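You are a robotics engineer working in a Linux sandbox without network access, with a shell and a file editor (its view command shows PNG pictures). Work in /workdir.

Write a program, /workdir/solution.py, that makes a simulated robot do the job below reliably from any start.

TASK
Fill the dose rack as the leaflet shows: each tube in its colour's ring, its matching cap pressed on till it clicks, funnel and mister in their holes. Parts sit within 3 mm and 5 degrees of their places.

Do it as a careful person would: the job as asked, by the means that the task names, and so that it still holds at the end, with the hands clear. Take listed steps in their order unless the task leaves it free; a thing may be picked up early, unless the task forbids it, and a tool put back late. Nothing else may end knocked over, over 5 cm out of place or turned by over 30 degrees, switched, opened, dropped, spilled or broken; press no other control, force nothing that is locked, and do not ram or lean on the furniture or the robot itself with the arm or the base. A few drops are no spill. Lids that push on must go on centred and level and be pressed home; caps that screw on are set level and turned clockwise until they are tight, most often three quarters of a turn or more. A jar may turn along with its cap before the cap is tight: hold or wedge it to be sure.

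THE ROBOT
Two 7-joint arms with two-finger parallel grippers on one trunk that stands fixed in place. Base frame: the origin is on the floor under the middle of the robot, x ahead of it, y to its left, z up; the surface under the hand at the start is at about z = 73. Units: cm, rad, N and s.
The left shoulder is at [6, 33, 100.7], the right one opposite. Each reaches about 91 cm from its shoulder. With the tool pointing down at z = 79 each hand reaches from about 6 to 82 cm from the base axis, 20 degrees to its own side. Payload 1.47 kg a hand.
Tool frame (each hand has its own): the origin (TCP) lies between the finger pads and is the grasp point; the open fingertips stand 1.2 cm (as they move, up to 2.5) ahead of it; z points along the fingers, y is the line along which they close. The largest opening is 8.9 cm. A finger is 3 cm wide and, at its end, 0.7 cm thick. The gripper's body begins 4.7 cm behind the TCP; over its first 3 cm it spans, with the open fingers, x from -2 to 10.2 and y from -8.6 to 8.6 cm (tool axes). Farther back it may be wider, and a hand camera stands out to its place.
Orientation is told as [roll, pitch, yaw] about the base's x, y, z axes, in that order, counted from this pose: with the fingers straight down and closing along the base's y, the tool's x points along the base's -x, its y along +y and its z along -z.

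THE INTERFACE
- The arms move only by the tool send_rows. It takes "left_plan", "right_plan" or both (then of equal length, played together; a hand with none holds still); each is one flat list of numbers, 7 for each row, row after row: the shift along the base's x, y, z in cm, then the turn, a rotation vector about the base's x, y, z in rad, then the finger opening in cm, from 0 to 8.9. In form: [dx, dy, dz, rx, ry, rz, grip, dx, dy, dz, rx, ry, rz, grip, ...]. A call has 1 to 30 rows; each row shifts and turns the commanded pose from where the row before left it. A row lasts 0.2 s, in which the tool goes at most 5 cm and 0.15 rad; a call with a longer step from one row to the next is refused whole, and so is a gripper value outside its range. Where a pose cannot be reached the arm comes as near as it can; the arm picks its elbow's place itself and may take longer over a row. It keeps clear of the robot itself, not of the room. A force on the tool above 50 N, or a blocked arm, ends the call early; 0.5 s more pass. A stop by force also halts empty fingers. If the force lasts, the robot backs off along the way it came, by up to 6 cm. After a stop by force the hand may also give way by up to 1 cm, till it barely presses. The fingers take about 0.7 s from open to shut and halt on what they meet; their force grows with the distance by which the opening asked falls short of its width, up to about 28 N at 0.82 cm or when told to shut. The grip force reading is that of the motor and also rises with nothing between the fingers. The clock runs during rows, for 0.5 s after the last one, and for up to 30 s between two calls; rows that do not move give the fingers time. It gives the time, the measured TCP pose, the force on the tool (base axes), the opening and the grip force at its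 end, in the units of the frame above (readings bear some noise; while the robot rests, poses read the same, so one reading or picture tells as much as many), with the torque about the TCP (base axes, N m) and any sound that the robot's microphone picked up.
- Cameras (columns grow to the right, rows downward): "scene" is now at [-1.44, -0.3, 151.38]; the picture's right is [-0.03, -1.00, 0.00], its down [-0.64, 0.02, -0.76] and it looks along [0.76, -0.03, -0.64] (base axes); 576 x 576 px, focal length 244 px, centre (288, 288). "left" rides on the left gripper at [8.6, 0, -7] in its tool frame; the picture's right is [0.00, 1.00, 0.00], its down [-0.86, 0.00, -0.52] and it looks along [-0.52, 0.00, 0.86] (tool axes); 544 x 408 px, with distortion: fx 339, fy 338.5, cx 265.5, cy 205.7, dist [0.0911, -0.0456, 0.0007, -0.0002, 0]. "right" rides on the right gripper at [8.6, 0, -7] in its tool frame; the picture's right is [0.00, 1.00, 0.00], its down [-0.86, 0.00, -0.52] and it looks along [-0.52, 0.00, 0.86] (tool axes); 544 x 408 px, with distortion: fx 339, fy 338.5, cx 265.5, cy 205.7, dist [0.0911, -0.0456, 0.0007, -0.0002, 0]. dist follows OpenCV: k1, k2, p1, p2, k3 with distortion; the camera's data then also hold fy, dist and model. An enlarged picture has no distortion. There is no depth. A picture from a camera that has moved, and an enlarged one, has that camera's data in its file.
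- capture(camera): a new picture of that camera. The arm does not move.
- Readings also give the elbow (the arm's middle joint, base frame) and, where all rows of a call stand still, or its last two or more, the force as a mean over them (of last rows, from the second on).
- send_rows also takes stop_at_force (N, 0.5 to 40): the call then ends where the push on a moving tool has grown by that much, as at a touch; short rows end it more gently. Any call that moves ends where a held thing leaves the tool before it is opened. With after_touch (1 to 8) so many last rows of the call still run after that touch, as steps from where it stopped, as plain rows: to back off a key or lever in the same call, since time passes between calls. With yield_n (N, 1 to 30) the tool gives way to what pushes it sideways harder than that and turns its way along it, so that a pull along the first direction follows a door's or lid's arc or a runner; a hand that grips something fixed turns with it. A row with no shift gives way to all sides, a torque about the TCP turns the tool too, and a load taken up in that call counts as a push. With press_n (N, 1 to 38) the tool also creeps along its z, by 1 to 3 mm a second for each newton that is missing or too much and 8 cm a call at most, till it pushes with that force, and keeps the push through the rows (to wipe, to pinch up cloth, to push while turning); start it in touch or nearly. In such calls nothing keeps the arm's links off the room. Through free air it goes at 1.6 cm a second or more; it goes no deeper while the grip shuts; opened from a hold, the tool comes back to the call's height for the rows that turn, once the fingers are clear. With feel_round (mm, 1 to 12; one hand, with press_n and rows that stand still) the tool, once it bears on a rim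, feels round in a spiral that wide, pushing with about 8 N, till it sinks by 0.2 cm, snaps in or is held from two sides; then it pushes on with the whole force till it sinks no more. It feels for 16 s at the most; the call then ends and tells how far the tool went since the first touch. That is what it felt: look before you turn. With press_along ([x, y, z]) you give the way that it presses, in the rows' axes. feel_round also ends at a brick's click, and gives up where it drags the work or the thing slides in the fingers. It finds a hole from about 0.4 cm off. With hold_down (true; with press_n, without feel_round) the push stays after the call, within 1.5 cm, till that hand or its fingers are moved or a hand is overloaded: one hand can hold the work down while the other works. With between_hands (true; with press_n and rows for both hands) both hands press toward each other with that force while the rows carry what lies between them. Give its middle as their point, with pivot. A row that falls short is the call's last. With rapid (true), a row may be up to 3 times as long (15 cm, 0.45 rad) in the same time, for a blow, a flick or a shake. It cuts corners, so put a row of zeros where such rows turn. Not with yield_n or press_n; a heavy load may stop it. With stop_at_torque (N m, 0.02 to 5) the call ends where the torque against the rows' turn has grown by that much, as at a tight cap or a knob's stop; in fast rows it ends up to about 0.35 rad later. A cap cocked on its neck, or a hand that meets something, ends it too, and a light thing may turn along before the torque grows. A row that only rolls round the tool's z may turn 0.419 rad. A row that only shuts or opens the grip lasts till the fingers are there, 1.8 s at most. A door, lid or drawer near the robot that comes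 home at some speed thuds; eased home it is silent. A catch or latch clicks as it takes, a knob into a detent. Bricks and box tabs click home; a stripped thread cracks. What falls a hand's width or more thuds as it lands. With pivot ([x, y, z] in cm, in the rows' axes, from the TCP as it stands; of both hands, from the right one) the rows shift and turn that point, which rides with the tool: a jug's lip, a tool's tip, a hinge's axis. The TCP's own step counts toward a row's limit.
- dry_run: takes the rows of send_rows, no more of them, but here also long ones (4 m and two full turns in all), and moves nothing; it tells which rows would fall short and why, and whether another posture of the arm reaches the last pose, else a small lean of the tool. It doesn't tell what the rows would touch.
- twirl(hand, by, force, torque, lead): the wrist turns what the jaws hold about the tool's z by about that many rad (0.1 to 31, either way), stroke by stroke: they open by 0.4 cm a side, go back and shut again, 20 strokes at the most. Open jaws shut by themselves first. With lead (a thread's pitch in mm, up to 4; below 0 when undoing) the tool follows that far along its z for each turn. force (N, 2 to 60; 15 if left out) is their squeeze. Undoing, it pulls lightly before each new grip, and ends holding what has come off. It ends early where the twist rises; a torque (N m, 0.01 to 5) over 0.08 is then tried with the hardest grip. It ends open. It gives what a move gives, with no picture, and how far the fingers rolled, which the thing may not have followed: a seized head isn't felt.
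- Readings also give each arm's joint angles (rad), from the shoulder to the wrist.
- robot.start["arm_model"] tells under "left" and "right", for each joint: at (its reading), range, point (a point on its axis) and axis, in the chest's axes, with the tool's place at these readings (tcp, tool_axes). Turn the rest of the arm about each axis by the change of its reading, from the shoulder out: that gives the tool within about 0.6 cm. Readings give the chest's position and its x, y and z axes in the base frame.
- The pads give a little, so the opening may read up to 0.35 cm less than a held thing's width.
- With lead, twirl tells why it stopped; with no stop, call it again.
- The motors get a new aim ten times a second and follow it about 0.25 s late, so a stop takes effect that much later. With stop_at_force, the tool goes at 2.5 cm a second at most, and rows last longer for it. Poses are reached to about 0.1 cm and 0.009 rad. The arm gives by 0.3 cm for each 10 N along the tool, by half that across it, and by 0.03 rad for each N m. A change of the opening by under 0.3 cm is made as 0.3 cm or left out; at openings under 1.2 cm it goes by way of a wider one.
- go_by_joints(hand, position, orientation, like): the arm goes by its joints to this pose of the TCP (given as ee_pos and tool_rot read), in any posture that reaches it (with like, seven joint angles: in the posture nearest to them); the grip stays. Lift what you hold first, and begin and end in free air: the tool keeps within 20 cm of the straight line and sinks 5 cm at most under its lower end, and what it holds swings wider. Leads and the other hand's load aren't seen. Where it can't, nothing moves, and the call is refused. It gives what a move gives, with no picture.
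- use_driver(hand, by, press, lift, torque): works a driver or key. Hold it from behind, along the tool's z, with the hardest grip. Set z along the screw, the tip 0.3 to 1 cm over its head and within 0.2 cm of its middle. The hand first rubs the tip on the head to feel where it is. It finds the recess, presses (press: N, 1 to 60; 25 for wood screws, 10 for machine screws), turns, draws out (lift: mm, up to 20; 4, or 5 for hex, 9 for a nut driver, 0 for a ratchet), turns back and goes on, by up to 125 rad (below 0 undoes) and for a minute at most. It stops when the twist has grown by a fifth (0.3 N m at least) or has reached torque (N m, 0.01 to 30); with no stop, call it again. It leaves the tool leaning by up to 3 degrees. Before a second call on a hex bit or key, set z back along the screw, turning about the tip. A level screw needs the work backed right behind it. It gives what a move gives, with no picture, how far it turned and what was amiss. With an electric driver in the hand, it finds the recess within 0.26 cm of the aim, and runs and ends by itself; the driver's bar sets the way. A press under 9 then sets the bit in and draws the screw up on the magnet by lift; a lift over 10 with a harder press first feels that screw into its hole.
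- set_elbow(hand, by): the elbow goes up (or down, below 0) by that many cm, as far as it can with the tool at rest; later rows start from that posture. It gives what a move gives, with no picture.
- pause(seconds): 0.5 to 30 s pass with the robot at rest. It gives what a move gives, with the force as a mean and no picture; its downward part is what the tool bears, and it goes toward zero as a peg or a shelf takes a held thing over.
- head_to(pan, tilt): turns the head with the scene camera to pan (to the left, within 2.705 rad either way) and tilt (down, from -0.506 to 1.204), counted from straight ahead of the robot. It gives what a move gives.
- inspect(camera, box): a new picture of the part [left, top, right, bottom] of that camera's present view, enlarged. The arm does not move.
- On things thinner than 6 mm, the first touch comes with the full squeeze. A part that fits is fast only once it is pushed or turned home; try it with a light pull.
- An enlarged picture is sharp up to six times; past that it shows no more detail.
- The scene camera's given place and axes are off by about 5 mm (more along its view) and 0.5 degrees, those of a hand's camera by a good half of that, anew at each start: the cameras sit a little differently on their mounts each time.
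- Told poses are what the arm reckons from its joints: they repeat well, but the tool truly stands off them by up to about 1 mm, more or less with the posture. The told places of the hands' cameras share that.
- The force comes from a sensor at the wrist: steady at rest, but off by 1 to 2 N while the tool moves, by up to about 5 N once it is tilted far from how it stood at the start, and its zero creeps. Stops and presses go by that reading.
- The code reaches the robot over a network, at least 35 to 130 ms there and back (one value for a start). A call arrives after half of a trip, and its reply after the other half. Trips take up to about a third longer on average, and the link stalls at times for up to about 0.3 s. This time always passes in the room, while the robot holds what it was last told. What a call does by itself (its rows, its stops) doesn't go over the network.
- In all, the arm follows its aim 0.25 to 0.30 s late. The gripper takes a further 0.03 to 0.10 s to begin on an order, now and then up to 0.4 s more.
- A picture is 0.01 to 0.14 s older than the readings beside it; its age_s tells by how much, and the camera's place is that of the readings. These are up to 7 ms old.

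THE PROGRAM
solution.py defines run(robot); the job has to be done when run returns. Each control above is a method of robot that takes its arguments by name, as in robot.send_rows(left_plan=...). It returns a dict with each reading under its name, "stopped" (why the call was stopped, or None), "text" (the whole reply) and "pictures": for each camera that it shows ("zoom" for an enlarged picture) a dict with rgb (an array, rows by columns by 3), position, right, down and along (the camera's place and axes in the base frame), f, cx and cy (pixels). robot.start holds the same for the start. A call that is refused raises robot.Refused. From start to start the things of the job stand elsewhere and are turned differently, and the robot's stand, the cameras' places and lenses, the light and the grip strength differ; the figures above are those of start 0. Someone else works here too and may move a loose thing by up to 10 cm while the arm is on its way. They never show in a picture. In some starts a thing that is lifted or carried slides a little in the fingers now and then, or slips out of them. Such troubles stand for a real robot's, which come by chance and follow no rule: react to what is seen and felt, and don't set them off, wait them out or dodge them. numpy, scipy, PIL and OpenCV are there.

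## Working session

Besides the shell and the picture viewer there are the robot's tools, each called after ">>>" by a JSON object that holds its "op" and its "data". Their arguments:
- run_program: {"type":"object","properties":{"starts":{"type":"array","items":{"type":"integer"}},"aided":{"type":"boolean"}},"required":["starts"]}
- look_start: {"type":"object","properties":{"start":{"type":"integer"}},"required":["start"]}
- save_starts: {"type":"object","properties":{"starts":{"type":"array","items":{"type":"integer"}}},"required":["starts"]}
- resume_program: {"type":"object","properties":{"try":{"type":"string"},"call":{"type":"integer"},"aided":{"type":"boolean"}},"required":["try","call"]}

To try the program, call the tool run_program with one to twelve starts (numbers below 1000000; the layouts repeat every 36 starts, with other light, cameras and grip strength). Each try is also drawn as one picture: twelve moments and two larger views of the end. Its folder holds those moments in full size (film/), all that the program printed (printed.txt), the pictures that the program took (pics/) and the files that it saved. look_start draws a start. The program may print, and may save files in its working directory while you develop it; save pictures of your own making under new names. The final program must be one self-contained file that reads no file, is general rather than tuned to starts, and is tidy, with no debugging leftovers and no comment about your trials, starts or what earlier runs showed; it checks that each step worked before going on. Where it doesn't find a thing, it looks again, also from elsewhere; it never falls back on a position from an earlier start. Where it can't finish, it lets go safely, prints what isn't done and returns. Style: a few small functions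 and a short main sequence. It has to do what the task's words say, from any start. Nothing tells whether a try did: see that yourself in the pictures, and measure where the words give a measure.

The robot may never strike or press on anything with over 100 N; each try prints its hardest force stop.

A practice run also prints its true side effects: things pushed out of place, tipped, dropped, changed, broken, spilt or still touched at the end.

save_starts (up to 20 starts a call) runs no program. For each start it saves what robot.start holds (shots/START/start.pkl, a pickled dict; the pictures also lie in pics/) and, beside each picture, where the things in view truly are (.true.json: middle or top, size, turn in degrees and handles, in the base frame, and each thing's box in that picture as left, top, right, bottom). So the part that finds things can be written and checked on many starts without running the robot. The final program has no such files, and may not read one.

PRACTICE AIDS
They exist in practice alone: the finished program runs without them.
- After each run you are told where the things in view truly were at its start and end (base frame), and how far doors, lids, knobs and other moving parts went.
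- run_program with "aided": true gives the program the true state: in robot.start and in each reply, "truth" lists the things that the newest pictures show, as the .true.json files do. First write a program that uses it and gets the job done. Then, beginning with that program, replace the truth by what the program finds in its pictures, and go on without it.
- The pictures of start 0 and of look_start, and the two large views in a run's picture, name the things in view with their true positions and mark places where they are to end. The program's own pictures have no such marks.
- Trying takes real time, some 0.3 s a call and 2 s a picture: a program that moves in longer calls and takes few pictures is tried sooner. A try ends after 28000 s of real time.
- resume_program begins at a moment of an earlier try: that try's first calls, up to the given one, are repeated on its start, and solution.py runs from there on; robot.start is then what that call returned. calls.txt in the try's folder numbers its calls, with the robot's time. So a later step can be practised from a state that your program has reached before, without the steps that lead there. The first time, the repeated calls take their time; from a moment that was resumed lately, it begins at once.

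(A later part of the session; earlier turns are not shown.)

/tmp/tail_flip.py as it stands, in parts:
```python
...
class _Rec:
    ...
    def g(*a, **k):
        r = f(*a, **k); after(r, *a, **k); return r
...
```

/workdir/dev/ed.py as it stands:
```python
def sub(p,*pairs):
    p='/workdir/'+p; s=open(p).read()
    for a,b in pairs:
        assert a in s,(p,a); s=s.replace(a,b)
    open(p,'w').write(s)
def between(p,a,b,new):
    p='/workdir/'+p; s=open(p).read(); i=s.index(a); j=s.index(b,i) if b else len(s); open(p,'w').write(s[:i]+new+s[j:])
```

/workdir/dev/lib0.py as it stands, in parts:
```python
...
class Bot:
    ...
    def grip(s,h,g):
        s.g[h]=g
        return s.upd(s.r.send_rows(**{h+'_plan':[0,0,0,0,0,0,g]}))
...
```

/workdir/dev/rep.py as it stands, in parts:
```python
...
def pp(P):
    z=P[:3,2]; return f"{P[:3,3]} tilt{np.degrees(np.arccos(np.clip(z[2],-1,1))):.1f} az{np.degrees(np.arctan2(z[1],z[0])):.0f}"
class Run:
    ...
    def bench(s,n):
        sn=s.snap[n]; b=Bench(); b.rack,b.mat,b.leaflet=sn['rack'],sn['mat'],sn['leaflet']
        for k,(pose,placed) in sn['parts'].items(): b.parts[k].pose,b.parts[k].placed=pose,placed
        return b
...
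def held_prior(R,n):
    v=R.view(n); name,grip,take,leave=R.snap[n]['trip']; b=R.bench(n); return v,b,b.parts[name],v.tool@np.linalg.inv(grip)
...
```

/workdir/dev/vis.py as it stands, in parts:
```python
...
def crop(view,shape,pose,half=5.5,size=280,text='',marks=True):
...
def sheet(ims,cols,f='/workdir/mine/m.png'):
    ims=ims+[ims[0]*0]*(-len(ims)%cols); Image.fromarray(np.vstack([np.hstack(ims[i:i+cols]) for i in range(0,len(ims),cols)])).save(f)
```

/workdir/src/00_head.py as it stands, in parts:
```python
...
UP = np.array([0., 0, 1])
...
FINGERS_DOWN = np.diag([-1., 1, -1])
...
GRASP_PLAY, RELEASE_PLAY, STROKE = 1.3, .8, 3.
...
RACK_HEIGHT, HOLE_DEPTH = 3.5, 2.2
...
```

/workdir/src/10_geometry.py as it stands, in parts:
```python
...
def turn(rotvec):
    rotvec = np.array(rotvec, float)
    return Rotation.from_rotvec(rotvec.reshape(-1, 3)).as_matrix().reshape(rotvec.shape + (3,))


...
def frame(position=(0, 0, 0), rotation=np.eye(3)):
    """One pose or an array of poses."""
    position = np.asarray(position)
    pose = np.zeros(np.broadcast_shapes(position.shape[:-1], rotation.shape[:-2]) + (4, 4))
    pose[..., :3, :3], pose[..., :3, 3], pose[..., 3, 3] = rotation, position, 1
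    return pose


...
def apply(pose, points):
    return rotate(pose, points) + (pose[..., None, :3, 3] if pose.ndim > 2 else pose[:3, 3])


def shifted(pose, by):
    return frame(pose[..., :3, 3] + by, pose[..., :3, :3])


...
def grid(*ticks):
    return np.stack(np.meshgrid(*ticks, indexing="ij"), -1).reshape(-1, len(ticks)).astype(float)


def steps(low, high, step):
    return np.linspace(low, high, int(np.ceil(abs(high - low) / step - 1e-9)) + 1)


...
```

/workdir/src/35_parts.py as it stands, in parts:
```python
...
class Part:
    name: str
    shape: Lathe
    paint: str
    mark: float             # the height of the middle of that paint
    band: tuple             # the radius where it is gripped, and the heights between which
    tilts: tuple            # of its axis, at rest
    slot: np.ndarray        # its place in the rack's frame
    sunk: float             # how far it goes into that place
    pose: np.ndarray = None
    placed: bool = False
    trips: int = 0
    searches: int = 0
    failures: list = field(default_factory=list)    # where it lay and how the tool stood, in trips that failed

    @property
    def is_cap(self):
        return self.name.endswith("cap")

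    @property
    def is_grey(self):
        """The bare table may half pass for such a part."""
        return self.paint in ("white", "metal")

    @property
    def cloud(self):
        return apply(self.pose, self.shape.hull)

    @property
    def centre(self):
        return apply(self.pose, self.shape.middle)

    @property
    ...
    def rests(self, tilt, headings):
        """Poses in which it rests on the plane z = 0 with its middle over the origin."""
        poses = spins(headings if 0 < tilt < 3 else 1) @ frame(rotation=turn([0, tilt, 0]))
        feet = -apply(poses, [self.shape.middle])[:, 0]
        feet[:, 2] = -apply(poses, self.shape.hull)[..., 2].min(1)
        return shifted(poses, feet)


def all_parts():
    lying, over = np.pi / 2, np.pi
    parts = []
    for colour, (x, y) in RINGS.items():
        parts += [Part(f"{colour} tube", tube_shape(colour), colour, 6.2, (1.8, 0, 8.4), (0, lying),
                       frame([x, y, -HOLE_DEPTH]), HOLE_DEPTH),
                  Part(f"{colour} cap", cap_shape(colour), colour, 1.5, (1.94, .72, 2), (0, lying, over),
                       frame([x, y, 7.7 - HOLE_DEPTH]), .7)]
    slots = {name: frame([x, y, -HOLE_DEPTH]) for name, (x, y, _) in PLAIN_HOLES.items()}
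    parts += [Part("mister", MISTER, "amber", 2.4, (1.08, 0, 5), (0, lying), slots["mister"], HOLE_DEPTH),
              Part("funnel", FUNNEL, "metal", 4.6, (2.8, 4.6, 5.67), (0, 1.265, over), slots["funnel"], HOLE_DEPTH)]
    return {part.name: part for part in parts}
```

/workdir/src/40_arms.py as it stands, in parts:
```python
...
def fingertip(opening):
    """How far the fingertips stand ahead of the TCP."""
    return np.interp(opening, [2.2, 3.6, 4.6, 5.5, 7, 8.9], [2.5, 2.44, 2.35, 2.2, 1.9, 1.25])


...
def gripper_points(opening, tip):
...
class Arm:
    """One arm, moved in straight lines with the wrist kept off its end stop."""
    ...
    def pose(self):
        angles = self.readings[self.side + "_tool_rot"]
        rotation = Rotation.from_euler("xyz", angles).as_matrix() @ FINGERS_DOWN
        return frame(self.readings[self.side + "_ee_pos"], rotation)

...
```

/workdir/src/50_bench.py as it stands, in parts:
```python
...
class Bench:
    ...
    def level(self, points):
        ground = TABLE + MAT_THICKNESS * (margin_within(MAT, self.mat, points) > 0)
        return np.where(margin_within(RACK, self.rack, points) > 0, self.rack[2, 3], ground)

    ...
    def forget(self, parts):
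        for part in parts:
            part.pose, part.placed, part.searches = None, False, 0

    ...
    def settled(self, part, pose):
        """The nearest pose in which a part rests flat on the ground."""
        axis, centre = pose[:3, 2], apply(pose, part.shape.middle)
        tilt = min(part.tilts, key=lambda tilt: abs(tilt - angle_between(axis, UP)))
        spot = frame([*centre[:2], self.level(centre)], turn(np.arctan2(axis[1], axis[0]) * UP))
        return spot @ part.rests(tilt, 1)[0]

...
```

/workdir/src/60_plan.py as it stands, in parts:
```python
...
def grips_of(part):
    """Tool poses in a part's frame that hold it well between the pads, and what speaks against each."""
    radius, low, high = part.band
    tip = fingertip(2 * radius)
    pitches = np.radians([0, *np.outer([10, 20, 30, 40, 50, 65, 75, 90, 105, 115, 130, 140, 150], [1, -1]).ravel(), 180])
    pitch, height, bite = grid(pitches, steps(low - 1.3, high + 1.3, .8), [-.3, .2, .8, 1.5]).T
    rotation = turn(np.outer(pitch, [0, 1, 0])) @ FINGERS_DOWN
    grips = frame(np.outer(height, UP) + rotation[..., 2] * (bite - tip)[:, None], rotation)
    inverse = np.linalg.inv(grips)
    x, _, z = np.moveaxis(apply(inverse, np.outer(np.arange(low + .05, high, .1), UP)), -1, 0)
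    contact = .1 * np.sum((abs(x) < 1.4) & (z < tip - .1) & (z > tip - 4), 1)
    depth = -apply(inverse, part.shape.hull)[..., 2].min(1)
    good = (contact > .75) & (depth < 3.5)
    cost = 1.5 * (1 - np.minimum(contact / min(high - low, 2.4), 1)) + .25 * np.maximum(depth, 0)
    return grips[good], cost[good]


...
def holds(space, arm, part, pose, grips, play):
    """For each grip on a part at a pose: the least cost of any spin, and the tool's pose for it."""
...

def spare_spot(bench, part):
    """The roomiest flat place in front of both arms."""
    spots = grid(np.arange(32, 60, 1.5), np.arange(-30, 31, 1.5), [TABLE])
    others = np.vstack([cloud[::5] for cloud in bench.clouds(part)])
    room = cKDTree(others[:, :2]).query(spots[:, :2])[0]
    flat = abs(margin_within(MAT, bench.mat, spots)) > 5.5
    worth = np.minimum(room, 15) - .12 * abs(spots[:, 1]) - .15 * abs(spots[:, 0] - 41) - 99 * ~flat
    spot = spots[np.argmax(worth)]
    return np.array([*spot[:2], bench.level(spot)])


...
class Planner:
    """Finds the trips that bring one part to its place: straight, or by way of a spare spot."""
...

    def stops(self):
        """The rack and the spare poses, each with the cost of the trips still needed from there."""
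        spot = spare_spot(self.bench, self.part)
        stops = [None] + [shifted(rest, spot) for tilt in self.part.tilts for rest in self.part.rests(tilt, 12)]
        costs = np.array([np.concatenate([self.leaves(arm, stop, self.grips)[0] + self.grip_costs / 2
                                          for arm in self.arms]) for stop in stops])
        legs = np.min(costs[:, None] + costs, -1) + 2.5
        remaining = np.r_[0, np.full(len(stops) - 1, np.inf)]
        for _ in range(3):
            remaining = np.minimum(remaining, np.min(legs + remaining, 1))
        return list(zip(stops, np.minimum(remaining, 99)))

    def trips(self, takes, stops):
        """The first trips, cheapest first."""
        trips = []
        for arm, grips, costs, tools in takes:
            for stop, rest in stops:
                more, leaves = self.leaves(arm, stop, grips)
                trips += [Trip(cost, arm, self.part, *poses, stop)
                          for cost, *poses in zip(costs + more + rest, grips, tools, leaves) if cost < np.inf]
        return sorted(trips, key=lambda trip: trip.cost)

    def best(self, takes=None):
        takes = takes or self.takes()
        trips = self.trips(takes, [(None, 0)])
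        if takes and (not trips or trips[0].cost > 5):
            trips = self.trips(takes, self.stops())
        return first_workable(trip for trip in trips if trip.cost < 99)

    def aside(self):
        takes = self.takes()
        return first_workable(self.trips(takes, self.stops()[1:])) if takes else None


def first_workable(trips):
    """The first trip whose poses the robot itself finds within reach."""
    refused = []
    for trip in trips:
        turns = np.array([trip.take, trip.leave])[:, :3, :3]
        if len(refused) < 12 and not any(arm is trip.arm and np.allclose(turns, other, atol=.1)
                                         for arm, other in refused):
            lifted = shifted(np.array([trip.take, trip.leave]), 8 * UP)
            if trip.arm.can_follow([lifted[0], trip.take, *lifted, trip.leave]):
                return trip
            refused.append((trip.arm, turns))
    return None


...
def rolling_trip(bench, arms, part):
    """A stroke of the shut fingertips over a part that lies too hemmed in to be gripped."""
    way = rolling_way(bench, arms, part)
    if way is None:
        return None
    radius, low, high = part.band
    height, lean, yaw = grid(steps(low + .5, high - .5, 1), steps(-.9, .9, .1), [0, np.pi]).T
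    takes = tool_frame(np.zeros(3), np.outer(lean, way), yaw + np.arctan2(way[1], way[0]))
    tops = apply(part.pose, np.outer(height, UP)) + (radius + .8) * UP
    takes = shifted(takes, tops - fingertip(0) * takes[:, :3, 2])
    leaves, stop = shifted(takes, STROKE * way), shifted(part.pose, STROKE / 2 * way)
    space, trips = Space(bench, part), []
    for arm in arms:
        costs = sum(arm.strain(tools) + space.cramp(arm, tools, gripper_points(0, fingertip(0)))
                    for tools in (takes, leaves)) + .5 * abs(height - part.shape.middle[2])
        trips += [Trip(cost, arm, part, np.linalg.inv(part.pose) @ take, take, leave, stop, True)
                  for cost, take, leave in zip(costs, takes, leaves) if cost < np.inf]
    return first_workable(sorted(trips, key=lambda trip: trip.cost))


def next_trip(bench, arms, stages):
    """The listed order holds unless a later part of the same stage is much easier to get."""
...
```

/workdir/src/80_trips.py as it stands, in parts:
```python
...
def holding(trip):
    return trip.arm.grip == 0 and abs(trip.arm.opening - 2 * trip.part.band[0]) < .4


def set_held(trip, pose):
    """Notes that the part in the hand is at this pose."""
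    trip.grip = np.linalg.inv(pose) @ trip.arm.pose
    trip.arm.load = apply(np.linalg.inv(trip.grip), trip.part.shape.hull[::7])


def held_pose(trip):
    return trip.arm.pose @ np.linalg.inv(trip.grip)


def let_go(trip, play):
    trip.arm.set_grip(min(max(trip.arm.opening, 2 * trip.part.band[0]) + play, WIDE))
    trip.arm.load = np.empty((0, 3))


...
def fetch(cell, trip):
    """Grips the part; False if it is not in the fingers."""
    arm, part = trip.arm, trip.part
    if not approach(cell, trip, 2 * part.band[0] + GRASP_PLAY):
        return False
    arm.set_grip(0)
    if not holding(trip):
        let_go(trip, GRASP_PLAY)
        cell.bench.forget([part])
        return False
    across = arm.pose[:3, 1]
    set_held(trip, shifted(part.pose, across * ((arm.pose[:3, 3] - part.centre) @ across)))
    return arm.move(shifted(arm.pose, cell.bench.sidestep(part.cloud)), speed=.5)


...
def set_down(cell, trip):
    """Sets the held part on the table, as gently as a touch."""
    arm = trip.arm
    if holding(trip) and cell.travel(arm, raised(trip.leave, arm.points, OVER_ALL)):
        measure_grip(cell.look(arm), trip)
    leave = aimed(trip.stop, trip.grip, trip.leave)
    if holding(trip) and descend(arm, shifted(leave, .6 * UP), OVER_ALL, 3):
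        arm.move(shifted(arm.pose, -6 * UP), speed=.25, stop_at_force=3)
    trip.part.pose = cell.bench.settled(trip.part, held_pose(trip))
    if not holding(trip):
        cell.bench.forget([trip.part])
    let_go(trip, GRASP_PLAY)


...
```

```bash
cd /workdir && for r in 202 203; do echo == $r; grep -v "rack \|   send\|   dry\|  seat" runs/020_start$r/log.txt | awk '/FLIP/{f=1} f' | cut -c1-180; done
```

```text
== 202
[62 t136 r183] FLIP 0.00028835682478814054 0 0.2429465053016446
[64 t144 r188]   confirm True [ 39.29 -13.43  72.99] tilt0.0 az-87 0.98
[67 t152 r195]   fetch True 3.87 [0.04 0.   2.97] tilt179.8 az-134
[69 t157 r205]   grip True [-0.1  -0.02  3.1 ] tilt179.9 az-158 0.80 | [-0.21 -0.03  3.2 ] tilt179.1 az2 0.83 |
[73 t167 r220]   set down [32.01 -5.99 73.  ] tilt0.0 az0
[78 t173 r229] FLIP 1.4901161193847656e-08 0 0.3060907964764811
[80 t179 r233]   confirm True [31.93 -5.98 72.99] tilt0.0 az135 0.96
[83 t187 r241]   fetch True 3.87 [0.23 0.   3.22] tilt170.0 az-179
[85 t189 r245]   grip True [ 0.15 -0.05  3.36] tilt170.2 az-179 0.84 | [ 0.04 -0.05  3.45] tilt171.2 az-178 0.84 |
[89 t199 r261]   set down [32.01 -5.95 73.  ] tilt0.0 az0
[94 t205 r271] FLIP 0.0 0 0.30609079647648074
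[96 t211 r276]   confirm True [32.04 -6.08 72.99] tilt0.0 az113 0.96
[99 t218 r283]   fetch True 3.87 [ 0.12 -0.    3.12] tilt170.2 az179
[101 t220 r287]   grip True [-0.03 -0.08  3.24] tilt170.4 az179 0.83 | [-0.1  -0.08  3.3 ] tilt171.0 az180 0.84 |
[105 t231 r301]   set down [32.05 -5.97 73.  ] tilt0.0 az0
[110 t236 r311] FLIP 1.4901161193847656e-08 0 0.30609079647648074
[112 t243 r315]   confirm True [32.08 -6.13 72.99] tilt0.0 az136 0.97
[115 t250 r322]   fetch True 3.87 [0.14 0.   3.24] tilt170.1 az-180
[117 t253 r328]   grip True [ 0.02 -0.08  3.36] tilt170.4 az-180 0.82 | [-0.12 -0.08  3.47] tilt171.7 az-179 0.83 |
[121 t263 r342]   set down [32.04 -6.06 73.  ] tilt0.0 az0
[126 t269 r351] FLIP 0.0 0 0.30609079647648074
[128 t275 r356]   confirm True [32.06 -6.2  72.99] tilt0.0 az108 0.96
[131 t283 r363]   fetch True 3.87 [ 0.2  -0.01  3.17] tilt170.1 az178
[133 t285 r366]   grip True [ 0.08 -0.05  3.28] tilt170.4 az178 0.83 | [-0.09 -0.04  3.42] tilt171.9 az178 0.84 |
[137 t295 r381]   set down [32.   -6.02 73.  ] tilt0.0 az0
[142 t301 r391] FLIP 0.0 0 0.30609079647648074
[144 t307 r395]   confirm True [32.09 -6.14 72.99] tilt0.0 az105 0.95
[147 t315 r403]   fetch True 3.87 [0.15 0.   3.19] tilt170.0 az-180
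[149 t317 r407]   grip True [ 0.02 -0.04  3.32] tilt170.3 az-180 0.83 | [-0.14 -0.04  3.45] tilt171.7 az-179 0.83 |
[153 t328 r422]   set down [31.98 -6.06 73.  ] tilt0.0 az0
[158 t333 r432] FLIP 0.0 0 0.30609079647648074
[160 t340 r436]   confirm True [32.05 -6.16 72.98] tilt0.0 az158 0.95
[163 t348 r444]   fetch True 3.87 [0.17 0.   3.24] tilt170.2 az-179
[165 t350 r449]   grip True [ 0.01 -0.06  3.38] tilt170.5 az-179 0.81 | [-0.17 -0.06  3.53] tilt172.1 az-178 0.83 |
[169 t361 r463]   set down [32.   -6.08 73.  ] tilt0.0 az0
[174 t366 r473] FLIP 0.0 0 0.30609079647648074
[176 t373 r477]   confirm True [32.07 -6.19 72.98] tilt0.0 az108 0.97
[179 t381 r485]   fetch True 3.87 [ 0.17 -0.    3.29] tilt169.8 az178
[181 t383 r488]   grip True [ 0.05 -0.07  3.44] tilt170.1 az178 0.84 | [-0.04 -0.07  3.53] tilt171.0 az178 0.85 |
[185 t393 r503]   set down [32.01 -6.02 73.  ] tilt0.0 az0
[197 t415 r527]   find white cap 3 [32.09 -6.16 73.  ] tilt0.0 az-9 0.93
[198 t415 r531] TRIP white cap left c2.7 beta-0 grip[0.   0.   2.91] from [32.09 -6.16 73.  ] tilt0.0 az-9 stop None
[200 t423 r535]   confirm True [32.05 -6.14 73.  ] tilt0.0 az150 0.99
[203 t431 r542]   fetch True 3.85 [ 0.08 -0.    2.94] tilt179.7 az151
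[205 t435 r550]   grip True [-0.08 -0.05  3.03] tilt179.7 az138 0.82 | [-0.17 -0.05  3.1 ] tilt179.3 az17 0.85 |
[208 t438 r556]   grip True [-0.04 -0.09  2.99] tilt179.8 az101 0.82 | [-0.17 -0.1   3.08] tilt178.6 az16 0.85 |
[211 t446 r570]   INSERT True gap -0.03 [58.64 17.15 82.67] tilt2.3 az178
[214 t453 r578]    UNWIND left [-0.96, -0.515, 0.232, 2.402, 0.115, 1.243, 0.141]
== 203
[59 t128 r175] FLIP 0.000474243047276663 1.5707963267948966 2.7891463322319585
[62 t138 r184]   confirm True [ 45.24 -25.26  73.96] tilt0.1 az-14 0.98
[65 t146 r192]   fetch True 3.84 [-0.02  0.    2.9 ] tilt140.1 az-180
[67 t152 r202]   grip True [-0.09  0.02  3.02] tilt140.3 az-180 0.83 | [0.06 0.05 2.88] tilt139.9 az-180 0.91 |
[71 t162 r217]   set down [34.53 -0.88 74.92] tilt90.0 az60
[73 t171 r225]    UNWIND left [-0.335, -0.511, -0.279, 2.342, -0.143, 1.3, -1.365]
[77 t171 r230] FLIP 1.5707963267948963 1.5707963267948966 0.21409491707208192
[79 t179 r236]   confirm True [33.7  -0.5  74.95] tilt89.9 az60 0.97
[82 t187 r243]   fetch True 3.84 [-0.9   0.    2.48] tilt104.9 az-0
[84 t190 r249]   grip True [-0.89  0.04  2.45] tilt105.0 az0 0.68 | [-0.91  0.04  2.51] tilt105.8 az0 0.69 |
[88 t200 r265]   set down [34.06 -0.51 74.92] tilt90.0 az30
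[93 t205 r276] FLIP 1.5707963267948963 1.5707963267948966 0.21409491707208192
[95 t211 r281]   confirm True [34.09 -0.45 74.93] tilt90.1 az30 0.94
[98 t218 r288]   fetch True 3.84 [-1.   -0.    2.48] tilt105.2 az0
[100 t220 r292]   grip True [-1.06  0.08  2.51] tilt105.1 az0 0.67 | [-0.93  0.07  3.72] tilt131.4 az0 0.70 |
[104 t230 r307]   set down [34.2  -0.49 74.92] tilt90.0 az30
[109 t236 r317] FLIP 1.5707963267948963 1.5707963267948966 0.21409491707208192
[111 t242 r322]   confirm True [34.25 -0.45 74.93] tilt90.0 az30 0.96
[114 t248 r328]   fetch True 3.84 [-0.95 -0.    2.46] tilt105.5 az0
[116 t250 r332]   grip True [-1.01  0.05  2.48] tilt105.6 az0 0.69 | [-1.06  0.04  3.69] tilt128.4 az0 0.69 |
[120 t261 r348]   set down [34.12 -0.54 74.92] tilt90.0 az30
[125 t266 r357] FLIP 1.5707963267948963 1.5707963267948966 0.21409491707208192
[127 t272 r362]   confirm True [34.14 -0.5  74.93] tilt90.0 az30 0.95
[130 t279 r368]   fetch True 3.8 [-0.87  0.    2.51] tilt105.4 az-0
[132 t281 r371]   grip True [-0.94  0.03  2.54] tilt105.2 az-0 0.70 | [-0.85  0.03  3.78] tilt131.4 az-0 0.70 |
[136 t291 r387]   set down [34.07 -0.49 74.92] tilt90.0 az30
[141 t296 r396] FLIP 1.5707963267948963 1.5707963267948966 0.21409491707208192
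[143 t302 r401]   confirm True [34.13 -0.49 74.93] tilt90.1 az30 0.95
[146 t310 r407]   fetch True 3.84 [-0.97 -0.    2.49] tilt105.0 az0
[148 t312 r412]   grip True [-0.93  0.05  2.49] tilt105.2 az0 0.71 | [-1.18  0.04  2.92] tilt108.1 az0 0.71 |
[152 t322 r427]   set down [34.12 -0.55 74.92] tilt90.0 az30
[157 t327 r436] FLIP 1.5707963267948963 1.5707963267948966 0.21409491707208192
[159 t333 r441]   confirm True [34.07 -0.52 74.93] tilt90.1 az30 0.95
[162 t339 r447]   fetch True 3.8 [-0.94  0.01  2.56] tilt105.0 az-0
[164 t341 r451]   grip True [-0.98  0.04  2.57] tilt104.8 az-0 0.74 | [-0.98  0.05  2.56] tilt104.5 az-1 0.74 |
[168 t351 r466]   set down [34.11 -0.46 74.92] tilt90.0 az30
[173 t357 r476] FLIP 1.5707963267948963 1.5707963267948966 0.21409491707208192
[175 t363 r481]   confirm True [34.15 -0.44 74.93] tilt90.1 az30 0.96
[178 t370 r488]   fetch True 3.84 [-1.03 -0.    2.38] tilt105.3 az0
[180 t372 r492]   grip True [-1.07  0.08  2.41] tilt105.3 az0 0.74 | [-1.19  0.06  3.7 ] tilt129.0 az0 0.76 |
[184 t382 r506]   set down [34.19 -0.57 74.92] tilt90.0 az30
[196 t402 r531]   find white cap 3 [34.24 -0.36 74.92] tilt90.0 az29 0.67
[197 t402 r539] TRIP white cap left c11.4 beta-40 grip[-1.75  0.    2.28] from [34.24 -0.36 74.92] tilt90.0 az29 stop None
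[199 t415 r546]   confirm True [34.17 -0.37 74.92] tilt90.1 az30 0.95
[202 t423 r554]   fetch True 3.88 [0.06 0.   2.87] tilt139.9 az-180
[205 t434 r571]   grip True [0.16 0.34 2.8 ] tilt139.9 az-179 0.60 | [-0.11  0.25  3.05] tilt140.6 az-179 0.65 |
[208 t437 r577]   grip True [0.14 0.52 2.76] tilt139.9 az-179 0.60 | [0.15 0.52 2.75] tilt139.8 az-179 0.63 |
[212 t452 r606]   INSERT True gap -0.03 [60.33 -3.27 83.01] tilt2.2 az123
[216 t462 r615]    UNWIND left [-0.473, -0.501, -0.166, 2.353, -0.086, 1.286, 1.585]
```

```bash
cd /workdir && cat > dev/t_flip.py <<'E'
exec(open('/workdir/dev/rep.py').read())
R=Run('020_start203')
ims=[]
for n in (199,205,208):
    v,b,p,P=held_prior(R,n)
    if n==199: P=p.pose
    ims.append(crop(v,p.shape,P,half=5,size=450,text=str(n),marks=True))
sheet(ims,3)
n=199; b=R.bench(n); arms=[R.arm(n,s) for s in('left','right')]; part=b.parts['white cap']
pl=Planner(b,arms,part)
beta=np.degrees(np.arctan2(-pl.grips[:,0,2],-pl.grips[:,2,2])).round()
for spot in ([34,0,73],[41,0,73],[41,-10,73]):
  print(spot)
  for tilt in part.tilts:
    best={}
    for rest in part.rests(tilt,12):
        for arm in arms:
            c,_=holds(pl.space,arm,part,shifted(rest,np.array(spot,float)),pl.grips,GRASP_PLAY)
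            for be,cc in zip(beta,c):
                if cc<best.get(be,99): best[be]=cc
    print('  ',round(tilt,2),{int(k):round(float(v),1) for k,v in sorted(best.items())})
E
python dev/t_flip.py
```

```text
[34, 0, 73]
   0 {-40: 0.8, -30: 0.4, -20: 0.2, -10: 0.1, 0: 0.6, 10: 0.4, 20: 0.5, 30: 1.0, 40: 1.5, 50: 2.2}
   1.57 {-130: 0.8, -115: 0.3, -105: 0.1, -90: 0.3, -75: 0.4, -65: 0.8, -50: 1.4, -40: 2.1, 50: 0.8, 65: 0.3, 75: 0.1, 90: 0.3, 105: 0.4, 115: 0.8, 130: 1.4, 140: 2.1}
   3.14 {180: 0.6}
[41, 0, 73]
   0 {-40: 0.8, -30: 0.4, -20: 0.2, -10: 0.0, 0: 0.1, 10: 0.1, 20: 0.2, 30: 0.6, 40: 1.2, 50: 2.1}
   1.57 {-130: 0.8, -115: 0.3, -105: 0.1, -90: 0.1, -75: 0.2, -65: 0.4, -50: 1.2, -40: 1.9, 50: 0.8, 65: 0.3, 75: 0.1, 90: 0.0, 105: 0.2, 115: 0.4, 130: 1.2, 140: 1.9}
   3.14 {180: 0.1}
[41, -10, 73]
   0 {-40: 0.8, -30: 0.4, -20: 0.2, -10: 0.0, 0: 0.0, 10: 0.0, 20: 0.2, 30: 0.5, 40: 0.9, 50: 1.8}
   1.57 {-130: 0.8, -115: 0.3, -105: 0.1, -90: 0.0, -75: 0.1, -65: 0.3, -50: 0.9, -40: 1.6, 50: 0.8, 65: 0.3, 75: 0.1, 90: 0.0, 105: 0.1, 115: 0.3, 130: 0.9, 140: 1.6}
   3.14 {180: 0.0}
```

View /workdir/mine/m.png

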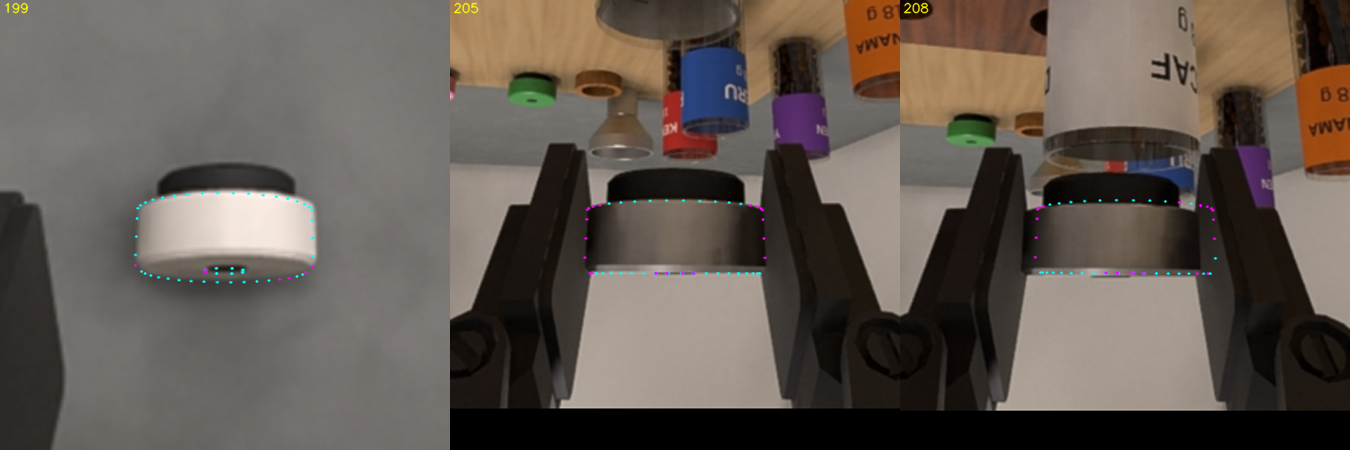

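```bash
cd /workdir && grep -h "grip True" runs/01[1-9]*/log.txt | python -c "
import sys,re,numpy as np
ys=[]
for l in sys.stdin:
    m=re.findall(r'\[ *(-?[\d.]+) +(-?[\d.]+) +(-?[\d.]+) *\] tilt',l); ys.append(float(m[0][1]))
ys=np.array(ys); print(len(ys),np.percentile(ys,[0,.5,2,10,50,90,98,99.5,100]), np.sort(abs(ys))[-15:])"
sed -i 's/grid(pitches, steps(low - 1.3, high + 1.3, .8), /grid(pitches, np.linspace(low - 1.3, high + 1.3, 15), /' src/60_plan.py; python dev/t_flip.py
```

```text
996 [-0.19 -0.15 -0.11 -0.07  0.    0.07  0.12  0.17  0.53] [0.15 0.16 0.16 0.16 0.16 0.16 0.16 0.16 0.17 0.17 0.19 0.2  0.25 0.33
 0.53]
[34, 0, 73]
   0 {-40: 0.8, -30: 0.4, -20: 0.2, -10: 0.1, 0: 0.6, 10: 0.4, 20: 0.5, 30: 0.9, 40: 1.5, 50: 2.2}
   1.57 {-130: 0.8, -115: 0.3, -105: 0.1, -90: 0.3, -75: 0.4, -65: 0.8, -50: 1.4, -40: 2.1, 50: 0.8, 65: 0.3, 75: 0.1, 90: 0.3, 105: 0.4, 115: 0.8, 130: 1.4, 140: 2.1}
   3.14 {-140: 4.0, -130: 4.7, 140: 3.3, 180: 0.6}
[41, 0, 73]
   0 {-40: 0.8, -30: 0.4, -20: 0.2, -10: 0.0, 0: 0.1, 10: 0.1, 20: 0.2, 30: 0.6, 40: 1.2, 50: 1.9}
   1.57 {-130: 0.8, -115: 0.3, -105: 0.1, -90: 0.1, -75: 0.2, -65: 0.4, -50: 1.2, -40: 1.9, 50: 0.8, 65: 0.3, 75: 0.1, 90: 0.0, 105: 0.2, 115: 0.4, 130: 1.2, 140: 1.9}
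   3.14 {-140: 3.7, -130: 4.5, 140: 3.3, 180: 0.1}
[41, -10, 73]
   0 {-40: 0.8, -30: 0.4, -20: 0.2, -10: 0.0, 0: 0.0, 10: 0.0, 20: 0.2, 30: 0.5, 40: 0.9, 50: 1.6}
   1.57 {-130: 0.8, -115: 0.3, -105: 0.1, -90: 0.0, -75: 0.1, -65: 0.3, -50: 0.9, -40: 1.6, 50: 0.8, 65: 0.3, 75: 0.1, 90: 0.0, 105: 0.1, 115: 0.3, 130: 0.9, 140: 1.6}
   3.14 {-140: 3.4, -130: 4.2, 140: 3.3, 180: 0.0}
```

```bash
cd /workdir && cat > /tmp/e2.py <<'E'
exec(open('/workdir/dev/ed.py').read())
sub('src/60_plan.py',
('''def spare_spot(bench, part):
    """The roomiest flat place in front of both arms."""''','''def spare_spots(bench, part):
    """A few roomy flat places in front of both arms, the best first."""'''),
('''    spot = spots[np.argmax(worth)]
    return np.array([*spot[:2], bench.level(spot)])
''','''    for _ in range(3):
        spot = spots[np.argmax(worth)]
        yield np.array([*spot[:2], bench.level(spot)])
        worth -= 50 * (np.linalg.norm(spots - spot, axis=1) < 9)
'''),
('''    def stops(self):
        """The rack and the spare poses, each with the cost of the trips still needed from there."""
        spot = spare_spot(self.bench, self.part)
''','''    def stops(self, spot):
        """The rack and the poses at a spare spot, each with the cost of the trips still needed from there."""
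'''),
('''        trips = self.trips(takes, [(None, 0)])
        if takes and (not trips or trips[0].cost > 5):
            trips = self.trips(takes, self.stops())
        return first_workable(trip for trip in trips if trip.cost < 99)

    def aside(self):
        takes = self.takes()
        return first_workable(self.trips(takes, self.stops()[1:])) if takes else None
''','''        trip = first_workable(self.trips(takes, [(None, 0)]), 5)
        for spot in spare_spots(self.bench, self.part):
            if takes and not trip:
                trip = first_workable(self.trips(takes, self.stops(spot)), 99)
        return trip

    def aside(self):
        takes, spot = self.takes(), next(spare_spots(self.bench, self.part))
        return first_workable(self.trips(takes, self.stops(spot)[1:])) if takes else None
'''),
('''        """The first trips, cheapest first."""
''','''        """All first trips."""
'''),
('''                          for cost, *poses in zip(costs + more + rest, grips, tools, leaves) if cost < np.inf]
        return sorted(trips, key=lambda trip: trip.cost)
''','''                          for cost, *poses in zip(costs + more + rest, grips, tools, leaves)]
        return trips
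'''),
('''def first_workable(trips):
    """The first trip whose poses the robot itself finds within reach."""
    refused = []
    for trip in trips:
''','''def cheapest(trips, limit=np.inf):
    """The cheapest trip below a limit whose poses the robot itself finds within reach."""
    refused = []
    for trip in sorted((trip for trip in trips if trip.cost < limit), key=lambda trip: trip.cost):
'''),
('''                  for cost, take, leave in zip(costs, takes, leaves) if cost < np.inf]
    return first_workable(sorted(trips, key=lambda trip: trip.cost))''','''                  for cost, take, leave in zip(costs, takes, leaves)]
    return cheapest(trips)'''))
s=open('src/60_plan.py').read().replace('first_workable','cheapest'); open('src/60_plan.py','w').write(s)
sub('src/80_trips.py',
('''def set_held(trip, pose):
    """Notes that the part in the hand is at this pose."""
    trip.grip = np.linalg.inv(pose) @ trip.arm.pose
''','''def set_held(trip, pose, leeway):
    """Notes that the part in the hand is at this pose, save that the jaws centre it within some leeway."""
    tool = trip.arm.pose
    aside = (pose[:3, 3] - tool[:3, 3]) @ tool[:3, 1]
    trip.grip = np.linalg.inv(shifted(pose, -aside * (abs(aside) > leeway) * tool[:3, 1])) @ tool
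'''),
('''    across = arm.pose[:3, 1]
    set_held(trip, shifted(part.pose, across * ((arm.pose[:3, 3] - part.centre) @ across)))
''','''    set_held(trip, part.pose, 0)
'''),
('''        set_held(trip, pose)
''','''        set_held(trip, pose, .22)
'''))
E
python /tmp/e2.py; grep -n "aside = " -B3 -A3 src/80_trips.py
```

```text
7-def set_held(trip, pose, leeway):
8-    """Notes that the part in the hand is at this pose, save that the jaws centre it within some leeway."""
9-    tool = trip.arm.pose
10:    aside = (pose[:3, 3] - tool[:3, 3]) @ tool[:3, 1]
11-    trip.grip = np.linalg.inv(shifted(pose, -aside * (abs(aside) > leeway) * tool[:3, 1])) @ tool
12-    trip.arm.load = apply(np.linalg.inv(trip.grip), trip.part.shape.hull[::7])
13-
```

```bash
cd /workdir && cat > /tmp/e3.py <<'E'
exec(open('/workdir/dev/ed.py').read())
sub('src/80_trips.py',
('''    tool = trip.arm.pose
    aside = (pose[:3, 3] - tool[:3, 3]) @ tool[:3, 1]
    trip.grip = np.linalg.inv(shifted(pose, -aside * (abs(aside) > leeway) * tool[:3, 1])) @ tool
''','''    grip = np.linalg.inv(pose) @ trip.arm.pose
    aside = grip[:2, 3] @ grip[:2, 1]
    trip.grip = shifted(grip, -aside * (abs(aside) > leeway) * grip[:3, 1])
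'''))
E
python /tmp/e3.py; cat > dev/t_flip2.py <<'E'
exec(open('/workdir/dev/rep.py').read())
Arm.can_follow=lambda s,g:True
def show(t): return t and f"{t.arm.side} c{t.cost:.1f} beta{np.degrees(np.arctan2(-t.grip[0,2],-t.grip[2,2])):.0f} grip{t.grip[:3,3]} stop {pp(t.stop) if t.stop is not None else None}"
for name,n in (('020_start202',80),('020_start202',64),('020_start203',62),('019_start201',77)):
    R=Run(name); b=R.bench(n); arms=[R.arm(n,s) for s in('left','right')]; part=b.parts['white cap']
    c=part.centre; part.pose=shifted(part.rests(np.pi,1)[0],np.array([*c[:2],b.level(c)]))
    print(name,n,list(spare_spots(b,part)))
    for k in range(5):
        t0=time.time(); t=next_trip(b,arms,[['white cap']]); print('  ',t and t.part.name,pp(part.pose),'->',show(t),round(time.time()-t0,1))
        if t is None or t.stop is None: break
        t.part.pose=t.stop
E
python dev/t_flip2.py
```

```text
Still running in the background as job /tmp/bash_jobs.1000/8cd26ddfef73 (pid 7440).
```

```bash
cd /workdir && cat /tmp/bash_jobs.1000/8cd26ddfef73/stdout; kill -- -$(cat /tmp/bash_jobs.1000/8cd26ddfef73/pid); cat > dev/t_flip3.py <<'E'
exec(open('/workdir/dev/rep.py').read())
Arm.can_follow=lambda s,g:True
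for name,n in (('020_start202',80),('020_start202',64),('020_start203',62),('019_start201',77)):
    R=Run(name); b=R.bench(n); arms=[R.arm(n,s) for s in('left','right')]; part=b.parts['white cap']
    c=part.centre; part.pose=shifted(part.rests(np.pi,1)[0],np.array([*c[:2],b.level(c)]))
    pl=Planner(b,arms,part); be=lambda g:np.degrees(np.arctan2(-g[:,0,2],-g[:,2,2])).round()
    print(name,n,c,[(a.side,sorted(set(be(g)))) for a,g,_,_ in pl.takes()],len(pl.grips),flush=True)
    for spot in spare_spots(b,part):
        t0=time.time(); print('  ',spot,np.array([r for s,r in pl.stops(spot)]).round(0),round(time.time()-t0,1),flush=True)
E
timeout 500 python dev/t_flip3.py
```

```text
020_start202 80 [32.01 -5.99 74.02] [('left', [np.float64(-140.0), np.float64(-130.0), np.float64(140.0), np.float64(180.0)]), ('right', [np.float64(-140.0), np.float64(-130.0), np.float64(140.0)])] 907
   [32. -6. 73.] [ 0.  4. 11. 10. 10. 10. 11. 12. 11. 11. 10. 10. 12. 12. 99.] 5.4
   [50. -3. 74.] [ 0.  4. 12. 10. 10. 10. 10.  9.  9.  9. 10.  9. 10. 11. 99.] 5.8
   [ 32. -30.  73.] [ 0.  4. 12. 10. 10. 10. 12. 10. 12. 12. 13. 13. 13. 13. 99.] 4.4
020_start202 64 [ 39.4  -13.43  73.9 ] [('left', [np.float64(-140.0), np.float64(-130.0), np.float64(140.0), np.float64(180.0)]), ('right', [np.float64(-140.0), np.float64(-130.0), np.float64(140.0), np.float64(180.0)])] 907
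   [32. -6. 73.] [ 0.  4. 11. 10. 10. 10. 11. 12. 11. 11. 10. 10. 12. 12. 99.] 6.1
   [50. -3. 74.] [ 0.  4. 12. 10. 10. 10. 10.  9.  9.  9. 10.  9. 10. 11. 99.] 6.5
   [ 32. -30.  73.] [ 0.  4. 12. 10. 10. 10. 12. 10. 12. 12. 13. 13. 13. 13. 99.] 4.7
020_start203 62 [ 45.21 -25.28  75.  ] [('left', [np.float64(-150.0), np.float64(-140.0), np.float64(-130.0), np.float64(140.0), np.float64(150.0), np.float64(180.0)]), ('right', [np.float64(-140.0), np.float64(-130.0), np.float64(140.0), np.float64(180.0)])] 907
   [35.  0. 73.] [ 0.  4. 13. 11. 11. 10. 10. 11. 12. 11. 10. 10. 10. 11. 99.] 6.7
   [35. -9. 73.] [ 0.  4. 10. 10.  9. 10. 10. 12. 10. 10. 10.  9. 10. 12. 99.] 6.5
   [ 32. -18.  73.] [ 0.  4. 11. 10.  9. 10. 12. 10. 10. 10. 10. 12. 12. 12. 99.] 5.4
019_start201 77 [ 48.19 -36.67  74.99] [('left', [np.float64(-140.0), np.float64(-130.0), np.float64(140.0)]), ('right', [np.float64(-140.0), np.float64(-130.0), np.float64(140.0), np.float64(180.0)])] 907
   [32. 30. 73.] [ 0.  4. 12. 13. 13. 13. 13. 12. 12. 10. 12. 10.  9. 10. 99.] 5.2
   [32.   1.5 73. ] [ 0.  4. 13. 11. 11. 10. 11. 11. 12. 12. 11. 11. 13. 11. 99.] 6.3
   [56.   1.5 74. ] [ 0.  4. 11. 11. 11. 11.  9.  9. 10. 10. 11. 11. 11. 10. 99.] 6.5
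```

```bash
cd /workdir && cat > dev/t_flip4.py <<'E'
exec(open('/workdir/dev/rep.py').read())
R=Run('020_start203'); n=62; b=R.bench(n); arms=[R.arm(n,s) for s in('left','right')]; part=b.parts['white cap']
radius,low,high=part.band; tip=fingertip(2*radius)
pitch,height,bite=grid(np.radians([125,130,135,140,-125,-130,-135,-140]),steps(-.6,3.3,.1),steps(-.3,2,.1)).T
rotation=turn(np.outer(pitch,[0,1,0]))@FINGERS_DOWN
grips=frame(np.outer(height,UP)+rotation[...,2]*(bite-tip)[:,None],rotation)
inv=np.linalg.inv(grips)
x,_,z=np.moveaxis(apply(inv,np.outer(np.arange(low+.05,high,.1),UP)),-1,0)
contact=.1*np.sum((abs(x)<1.4)&(z<tip-.1)&(z>tip-4),1)
pts=apply(grips,gripper_points(2*radius+GRASP_PLAY,tip))
clear_over=2.03-pts[...,2].max(1)
clear_lie=1.93-(pts[...,0]*np.sign(grips[:,0,2])[:,None]).max(1)
for p in np.unique(pitch):
    m=(pitch==p)&(clear_over>.18)&(clear_lie>.18)
    i=np.where(m)[0]; i=i[np.argsort(-contact[i])][:5]
    print(round(np.degrees(p)),[(round(height[k],2),round(bite[k],2),round(contact[k],1),round(clear_over[k],2),round(clear_lie[k],2)) for k in i].__repr__().replace('np.float64',''))
E
timeout 500 python dev/t_flip4.py
```

```text
-140 []
-135 [((-0.6), (-0.3), (0.0), (1.75), (0.53)), ((-0.6), (-0.2), (0.0), (1.68), (0.46)), ((-0.6), (-0.1), (0.0), (1.6), (0.38)), ((-0.6), (0.0), (0.0), (1.53), (0.31)), ((-0.6), (0.1), (0.0), (1.46), (0.24))]
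-130 [((0.1), (0.8), (0.5), (0.23), (0.32)), ((0.0), (0.9), (0.5), (0.26), (0.24)), ((-0.1), (0.9), (0.4), (0.36), (0.24)), ((0.0), (0.8), (0.4), (0.33), (0.32)), ((0.2), (0.7), (0.4), (0.19), (0.4))]
-125 [((0.0), (1.0), (0.8), (0.19), (0.22)), ((-0.1), (1.0), (0.7), (0.29), (0.22)), ((0.0), (0.9), (0.7), (0.24), (0.3)), ((-0.2), (1.0), (0.6), (0.39), (0.22)), ((0.1), (0.8), (0.6), (0.2), (0.39))]
125 []
130 []
135 [((-0.6), (-0.3), (0.0), (1.23), (1.05)), ((-0.6), (-0.2), (0.0), (1.16), (0.98)), ((-0.6), (-0.1), (0.0), (1.08), (0.9)), ((-0.6), (0.0), (0.0), (1.01), (0.83)), ((-0.6), (0.1), (0.0), (0.94), (0.76))]
140 [((0.2), (0.8), (0.4), (0.22), (0.23)), ((0.3), (0.7), (0.4), (0.2), (0.29)), ((0.2), (0.7), (0.3), (0.3), (0.29)), ((0.1), (0.8), (0.3), (0.32), (0.23)), ((0.4), (0.5), (0.2), (0.25), (0.42))]
```

```bash
cd /workdir && cat > dev/t_slips.py <<'E'
import glob,re,sys
for pre in sys.argv[1:]:
  for d in sorted(glob.glob(f'runs/{pre}*')):
    try: L=open(d+'/log.txt').read().splitlines()
    except: continue
    for i,l in enumerate(L):
        m=re.search(r'TRIP (\w+( tube| cap)?) (left|right) \S+ (\S+) .* from (.*) stop (.*)',l)
        if m: trip=m
        if 'set down None' in l or 'GONE' in l:
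            name=trip[1] if 'set down' in l else re.search(r"\['(.*?)'",l)[1]
            nxt=[re.search(r'from (.*) stop',x)[1] for x in L[i:] if 'TRIP '+name in x][:1]
            print(d[5:],l.split()[0],'SLIP' if 'set down' in l else 'GONE',name,trip[1]==name,trip[4],trip[5],'->',nxt)
E
python dev/t_slips.py 011 013 014 015 018 019
```

```text
011_start6 [65 SLIP orange tube True beta10 [75.24 -9.01 74.04] tilt0.2 az-15 -> ['[75.03 -7.38 75.79] tilt90.2 az92']
011_start6 [164 GONE white cap True beta10 [ 49.18 -33.73  73.71] tilt24.5 az-179 -> ['[ 61.86 -62.53  73.  ] tilt0.0 az-72']
013_start1 [258 SLIP pink cap True beta-0 [ 50.63 -32.74  74.02] tilt0.0 az-21 -> ['[ 50.45 -31.48  74.04] tilt0.0 az-25']
013_start25 [368 GONE yellow cap True beta-0 [ 50.47 -33.17  74.09] tilt0.0 az-38 -> ['[ 57.51 -29.35  74.08] tilt0.0 az-56']
013_start5 [99 SLIP purple tube True beta105 [ 77.48 -17.21  74.71] tilt90.0 az-4 -> ['[ 77.9  -16.94  74.72] tilt90.0 az-7']
014_start21 [233 SLIP blue tube True beta-0 [ 71.91 -26.43  74.04] tilt0.1 az-26 -> ['[ 70.84 -27.97  75.84] tilt90.0 az-121']
015_start110 [159 GONE purple cap True beta-0 [48.85 27.58 73.97] tilt0.0 az146 -> ['[56.23 24.48 74.  ] tilt0.0 az96']
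015_start115 [259 SLIP yellow tube True beta10 [74.72 19.26 73.91] tilt0.1 az25 -> ['[74.73 18.88 73.9 ] tilt0.1 az-29']
018_start163 [76 SLIP white tube True beta-50 [65.99 46.09 74.78] tilt89.9 az92 -> ['[66.14 46.87 74.78] tilt89.9 az93']
018_start163 [322 GONE pink cap True beta-0 [ 55.35 -23.7   73.97] tilt0.0 az-30 -> ['[ 61.24 -21.94  73.99] tilt0.0 az-19']
018_start170 [125 GONE white cap True beta-0 [ 47.93 -25.72  74.02] tilt0.0 az-20 -> ['[ 52.09 -18.36  74.01] tilt0.0 az-7']
018_start174 [64 SLIP orange tube True beta10 [ 74.79 -19.85  74.01] tilt0.1 az40 -> []
018_start174 [283 SLIP red tube True beta10 [ 69.19 -13.38  74.01] tilt0.1 az118 -> ['[ 68.2  -20.1   75.78] tilt90.0 az-171']
019_start200 [122 SLIP orange tube True beta-0 [ 67.34 -20.46  74.05] tilt0.1 az21 -> ['[ 67.68 -20.08  74.82] tilt30.5 az69']
019_start201 [82 SLIP white cap True beta-20 [ 48.19 -36.67  73.98] tilt0.0 az-40 -> ['[ 50.76 -26.76  74.02] tilt0.0 az-9']
```

```bash
cd /workdir && cat > /tmp/e4.py <<'E'
exec(open('/workdir/dev/ed.py').read())
sub('src/35_parts.py',
('''    band: tuple             # the radius where it is gripped, and the heights between which
''','''    bands: list             # where it is gripped: a radius and two heights; the last one serves when it is upturned
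'''),
('''    @property
    def cloud(self):''','''    @property
    def is_upturned(self):
        return self.pose[2, 2] < -.8

    @property
    def band(self):
        return self.bands[-1 if self.is_upturned else 0]

    @property
    def cloud(self):'''),
('(1.8, 0, 8.4), (0','[(1.8, 0, 8.4)], (0'),('(1.94, .72, 2), (0','[(1.94, .72, 2)], (0'),('(1.08, 0, 5), (0','[(1.08, 0, 5)], (0'),
('''4.6, (2.8, 4.6, 5.67), (0, 1.265, over), slots["funnel"], HOLE_DEPTH)]''','''4.6, [(2.8, 4.6, 5.67), (1.35, 0, 2.55)], (0, 1.265, over),
                   slots["funnel"], HOLE_DEPTH)]'''))
sub('src/60_plan.py',
('''each with the cost of the trips still needed from there."""
''','''each with the cost of the trips still needed from there.

        An upturned part is first let go on its side, just clear of the table.
        """
        if self.part.is_upturned:
            return [(None, 99)] + [(shifted(rest, spot + .3 * UP), 10) for rest in self.part.rests(np.pi / 2, 12)]
'''))
sub('src/80_trips.py',
('''    trip.part.pose = cell.bench.settled(trip.part, held_pose(trip))
    if not holding(trip):
        cell.bench.forget([trip.part])
    let_go(trip, GRASP_PLAY)
''','''    lost = not holding(trip)
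    let_go(trip, GRASP_PLAY)
    trip.part.pose = cell.bench.settled(trip.part, held_pose(trip))
    if lost:
        cell.bench.forget([trip.part])
'''))
E
python /tmp/e4.py; grep -n "band\b\|band\[" src/[5-8]*.py; cat > dev/t_flip2.py <<'E'
exec(open('/workdir/dev/rep.py').read())
Arm.can_follow=lambda s,g:True
def show(t): return t and f"{t.arm.side} c{t.cost:.1f} beta{np.degrees(np.arctan2(-t.grip[0,2],-t.grip[2,2])):.0f} grip{t.grip[:3,3]} stop {pp(t.stop) if t.stop is not None else None}"
for name,n in (('020_start202',80),('020_start203',62),('019_start201',77)):
  for pn in ('white cap','funnel'):
    R=Run(name); b=R.bench(n); arms=[R.arm(n,s) for s in('left','right')]; part=b.parts[pn]
    c=part.centre; part.pose=shifted(part.rests(np.pi,1)[0],np.array([*c[:2],b.level(c)]))
    print(name,n,pn)
    for k in range(5):
        t0=time.time(); t=Planner(b,arms,part).best(); print('  ',pp(part.pose),'->',show(t),round(time.time()-t0,1),flush=True)
        if t is None or t.stop is None: break
        t.part.pose=b.settled(part,t.stop)
E
timeout 560 python dev/t_flip2.py
```

```text
src/60_plan.py:35:    radius, low, high = part.band
src/60_plan.py:63:    points = gripper_points(2 * part.band[0] + play, fingertip(2 * part.band[0]))
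src/60_plan.py:229:    radius, low, high = part.band
src/80_trips.py:4:    return trip.arm.grip == 0 and abs(trip.arm.opening - 2 * trip.part.band[0]) < .4
src/80_trips.py:20:    trip.arm.set_grip(min(max(trip.arm.opening, 2 * trip.part.band[0]) + play, WIDE))
src/80_trips.py:38:    points = gripper_points(opening - .3, fingertip(2 * part.band[0]))
src/80_trips.py:59:    if not approach(cell, trip, 2 * part.band[0] + GRASP_PLAY):
020_start202 80 white cap
   [32.01 -5.99 75.03] tilt180.0 az0 -> None 0.8
020_start202 80 funnel
   [ 68.22 -30.59  79.67] tilt180.0 az0 -> right c12.0 beta-140 grip[-0.63  0.   -0.21] stop [47.54 -1.58 77.09] tilt90.0 az-30 1.0
   [47.66 -1.65 75.27] tilt72.5 az-30 -> right c3.0 beta-40 grip[-0.44  0.    7.23] stop None 0.5
020_start203 62 white cap
   [ 45.21 -25.28  76.03] tilt180.0 az0 -> None 0.9
020_start203 62 funnel
   [ 63.94 -37.65  79.67] tilt180.0 az0 -> right c12.2 beta-130 grip[-1.29  0.    0.2 ] stop [35.    2.83 76.09] tilt90.0 az-90 1.0
   [35.    2.7  74.27] tilt72.5 az-90 -> left c3.1 beta-30 grip[-0.69  0.    6.59] stop None 0.8
019_start201 77 white cap
   [ 48.19 -36.67  76.03] tilt180.0 az0 -> None 0.8
019_start201 77 funnel
   [ 70.69 -52.6   79.67] tilt180.0 az0 -> right c12.0 beta130 grip[1.29 0.   0.2 ] stop [33.42 27.54 76.09] tilt90.0 az120 1.0
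   [33.35 27.66 74.27] tilt72.5 az120 -> right c5.0 beta-75 grip[-1.91  0.    5.12] stop [30.65 32.34 74.27] tilt72.5 az-60 5.3
   [30.65 32.34 74.27] tilt72.5 az-60 -> right c1.6 beta-30 grip[-1.24  0.    6.23] stop None 0.7
```

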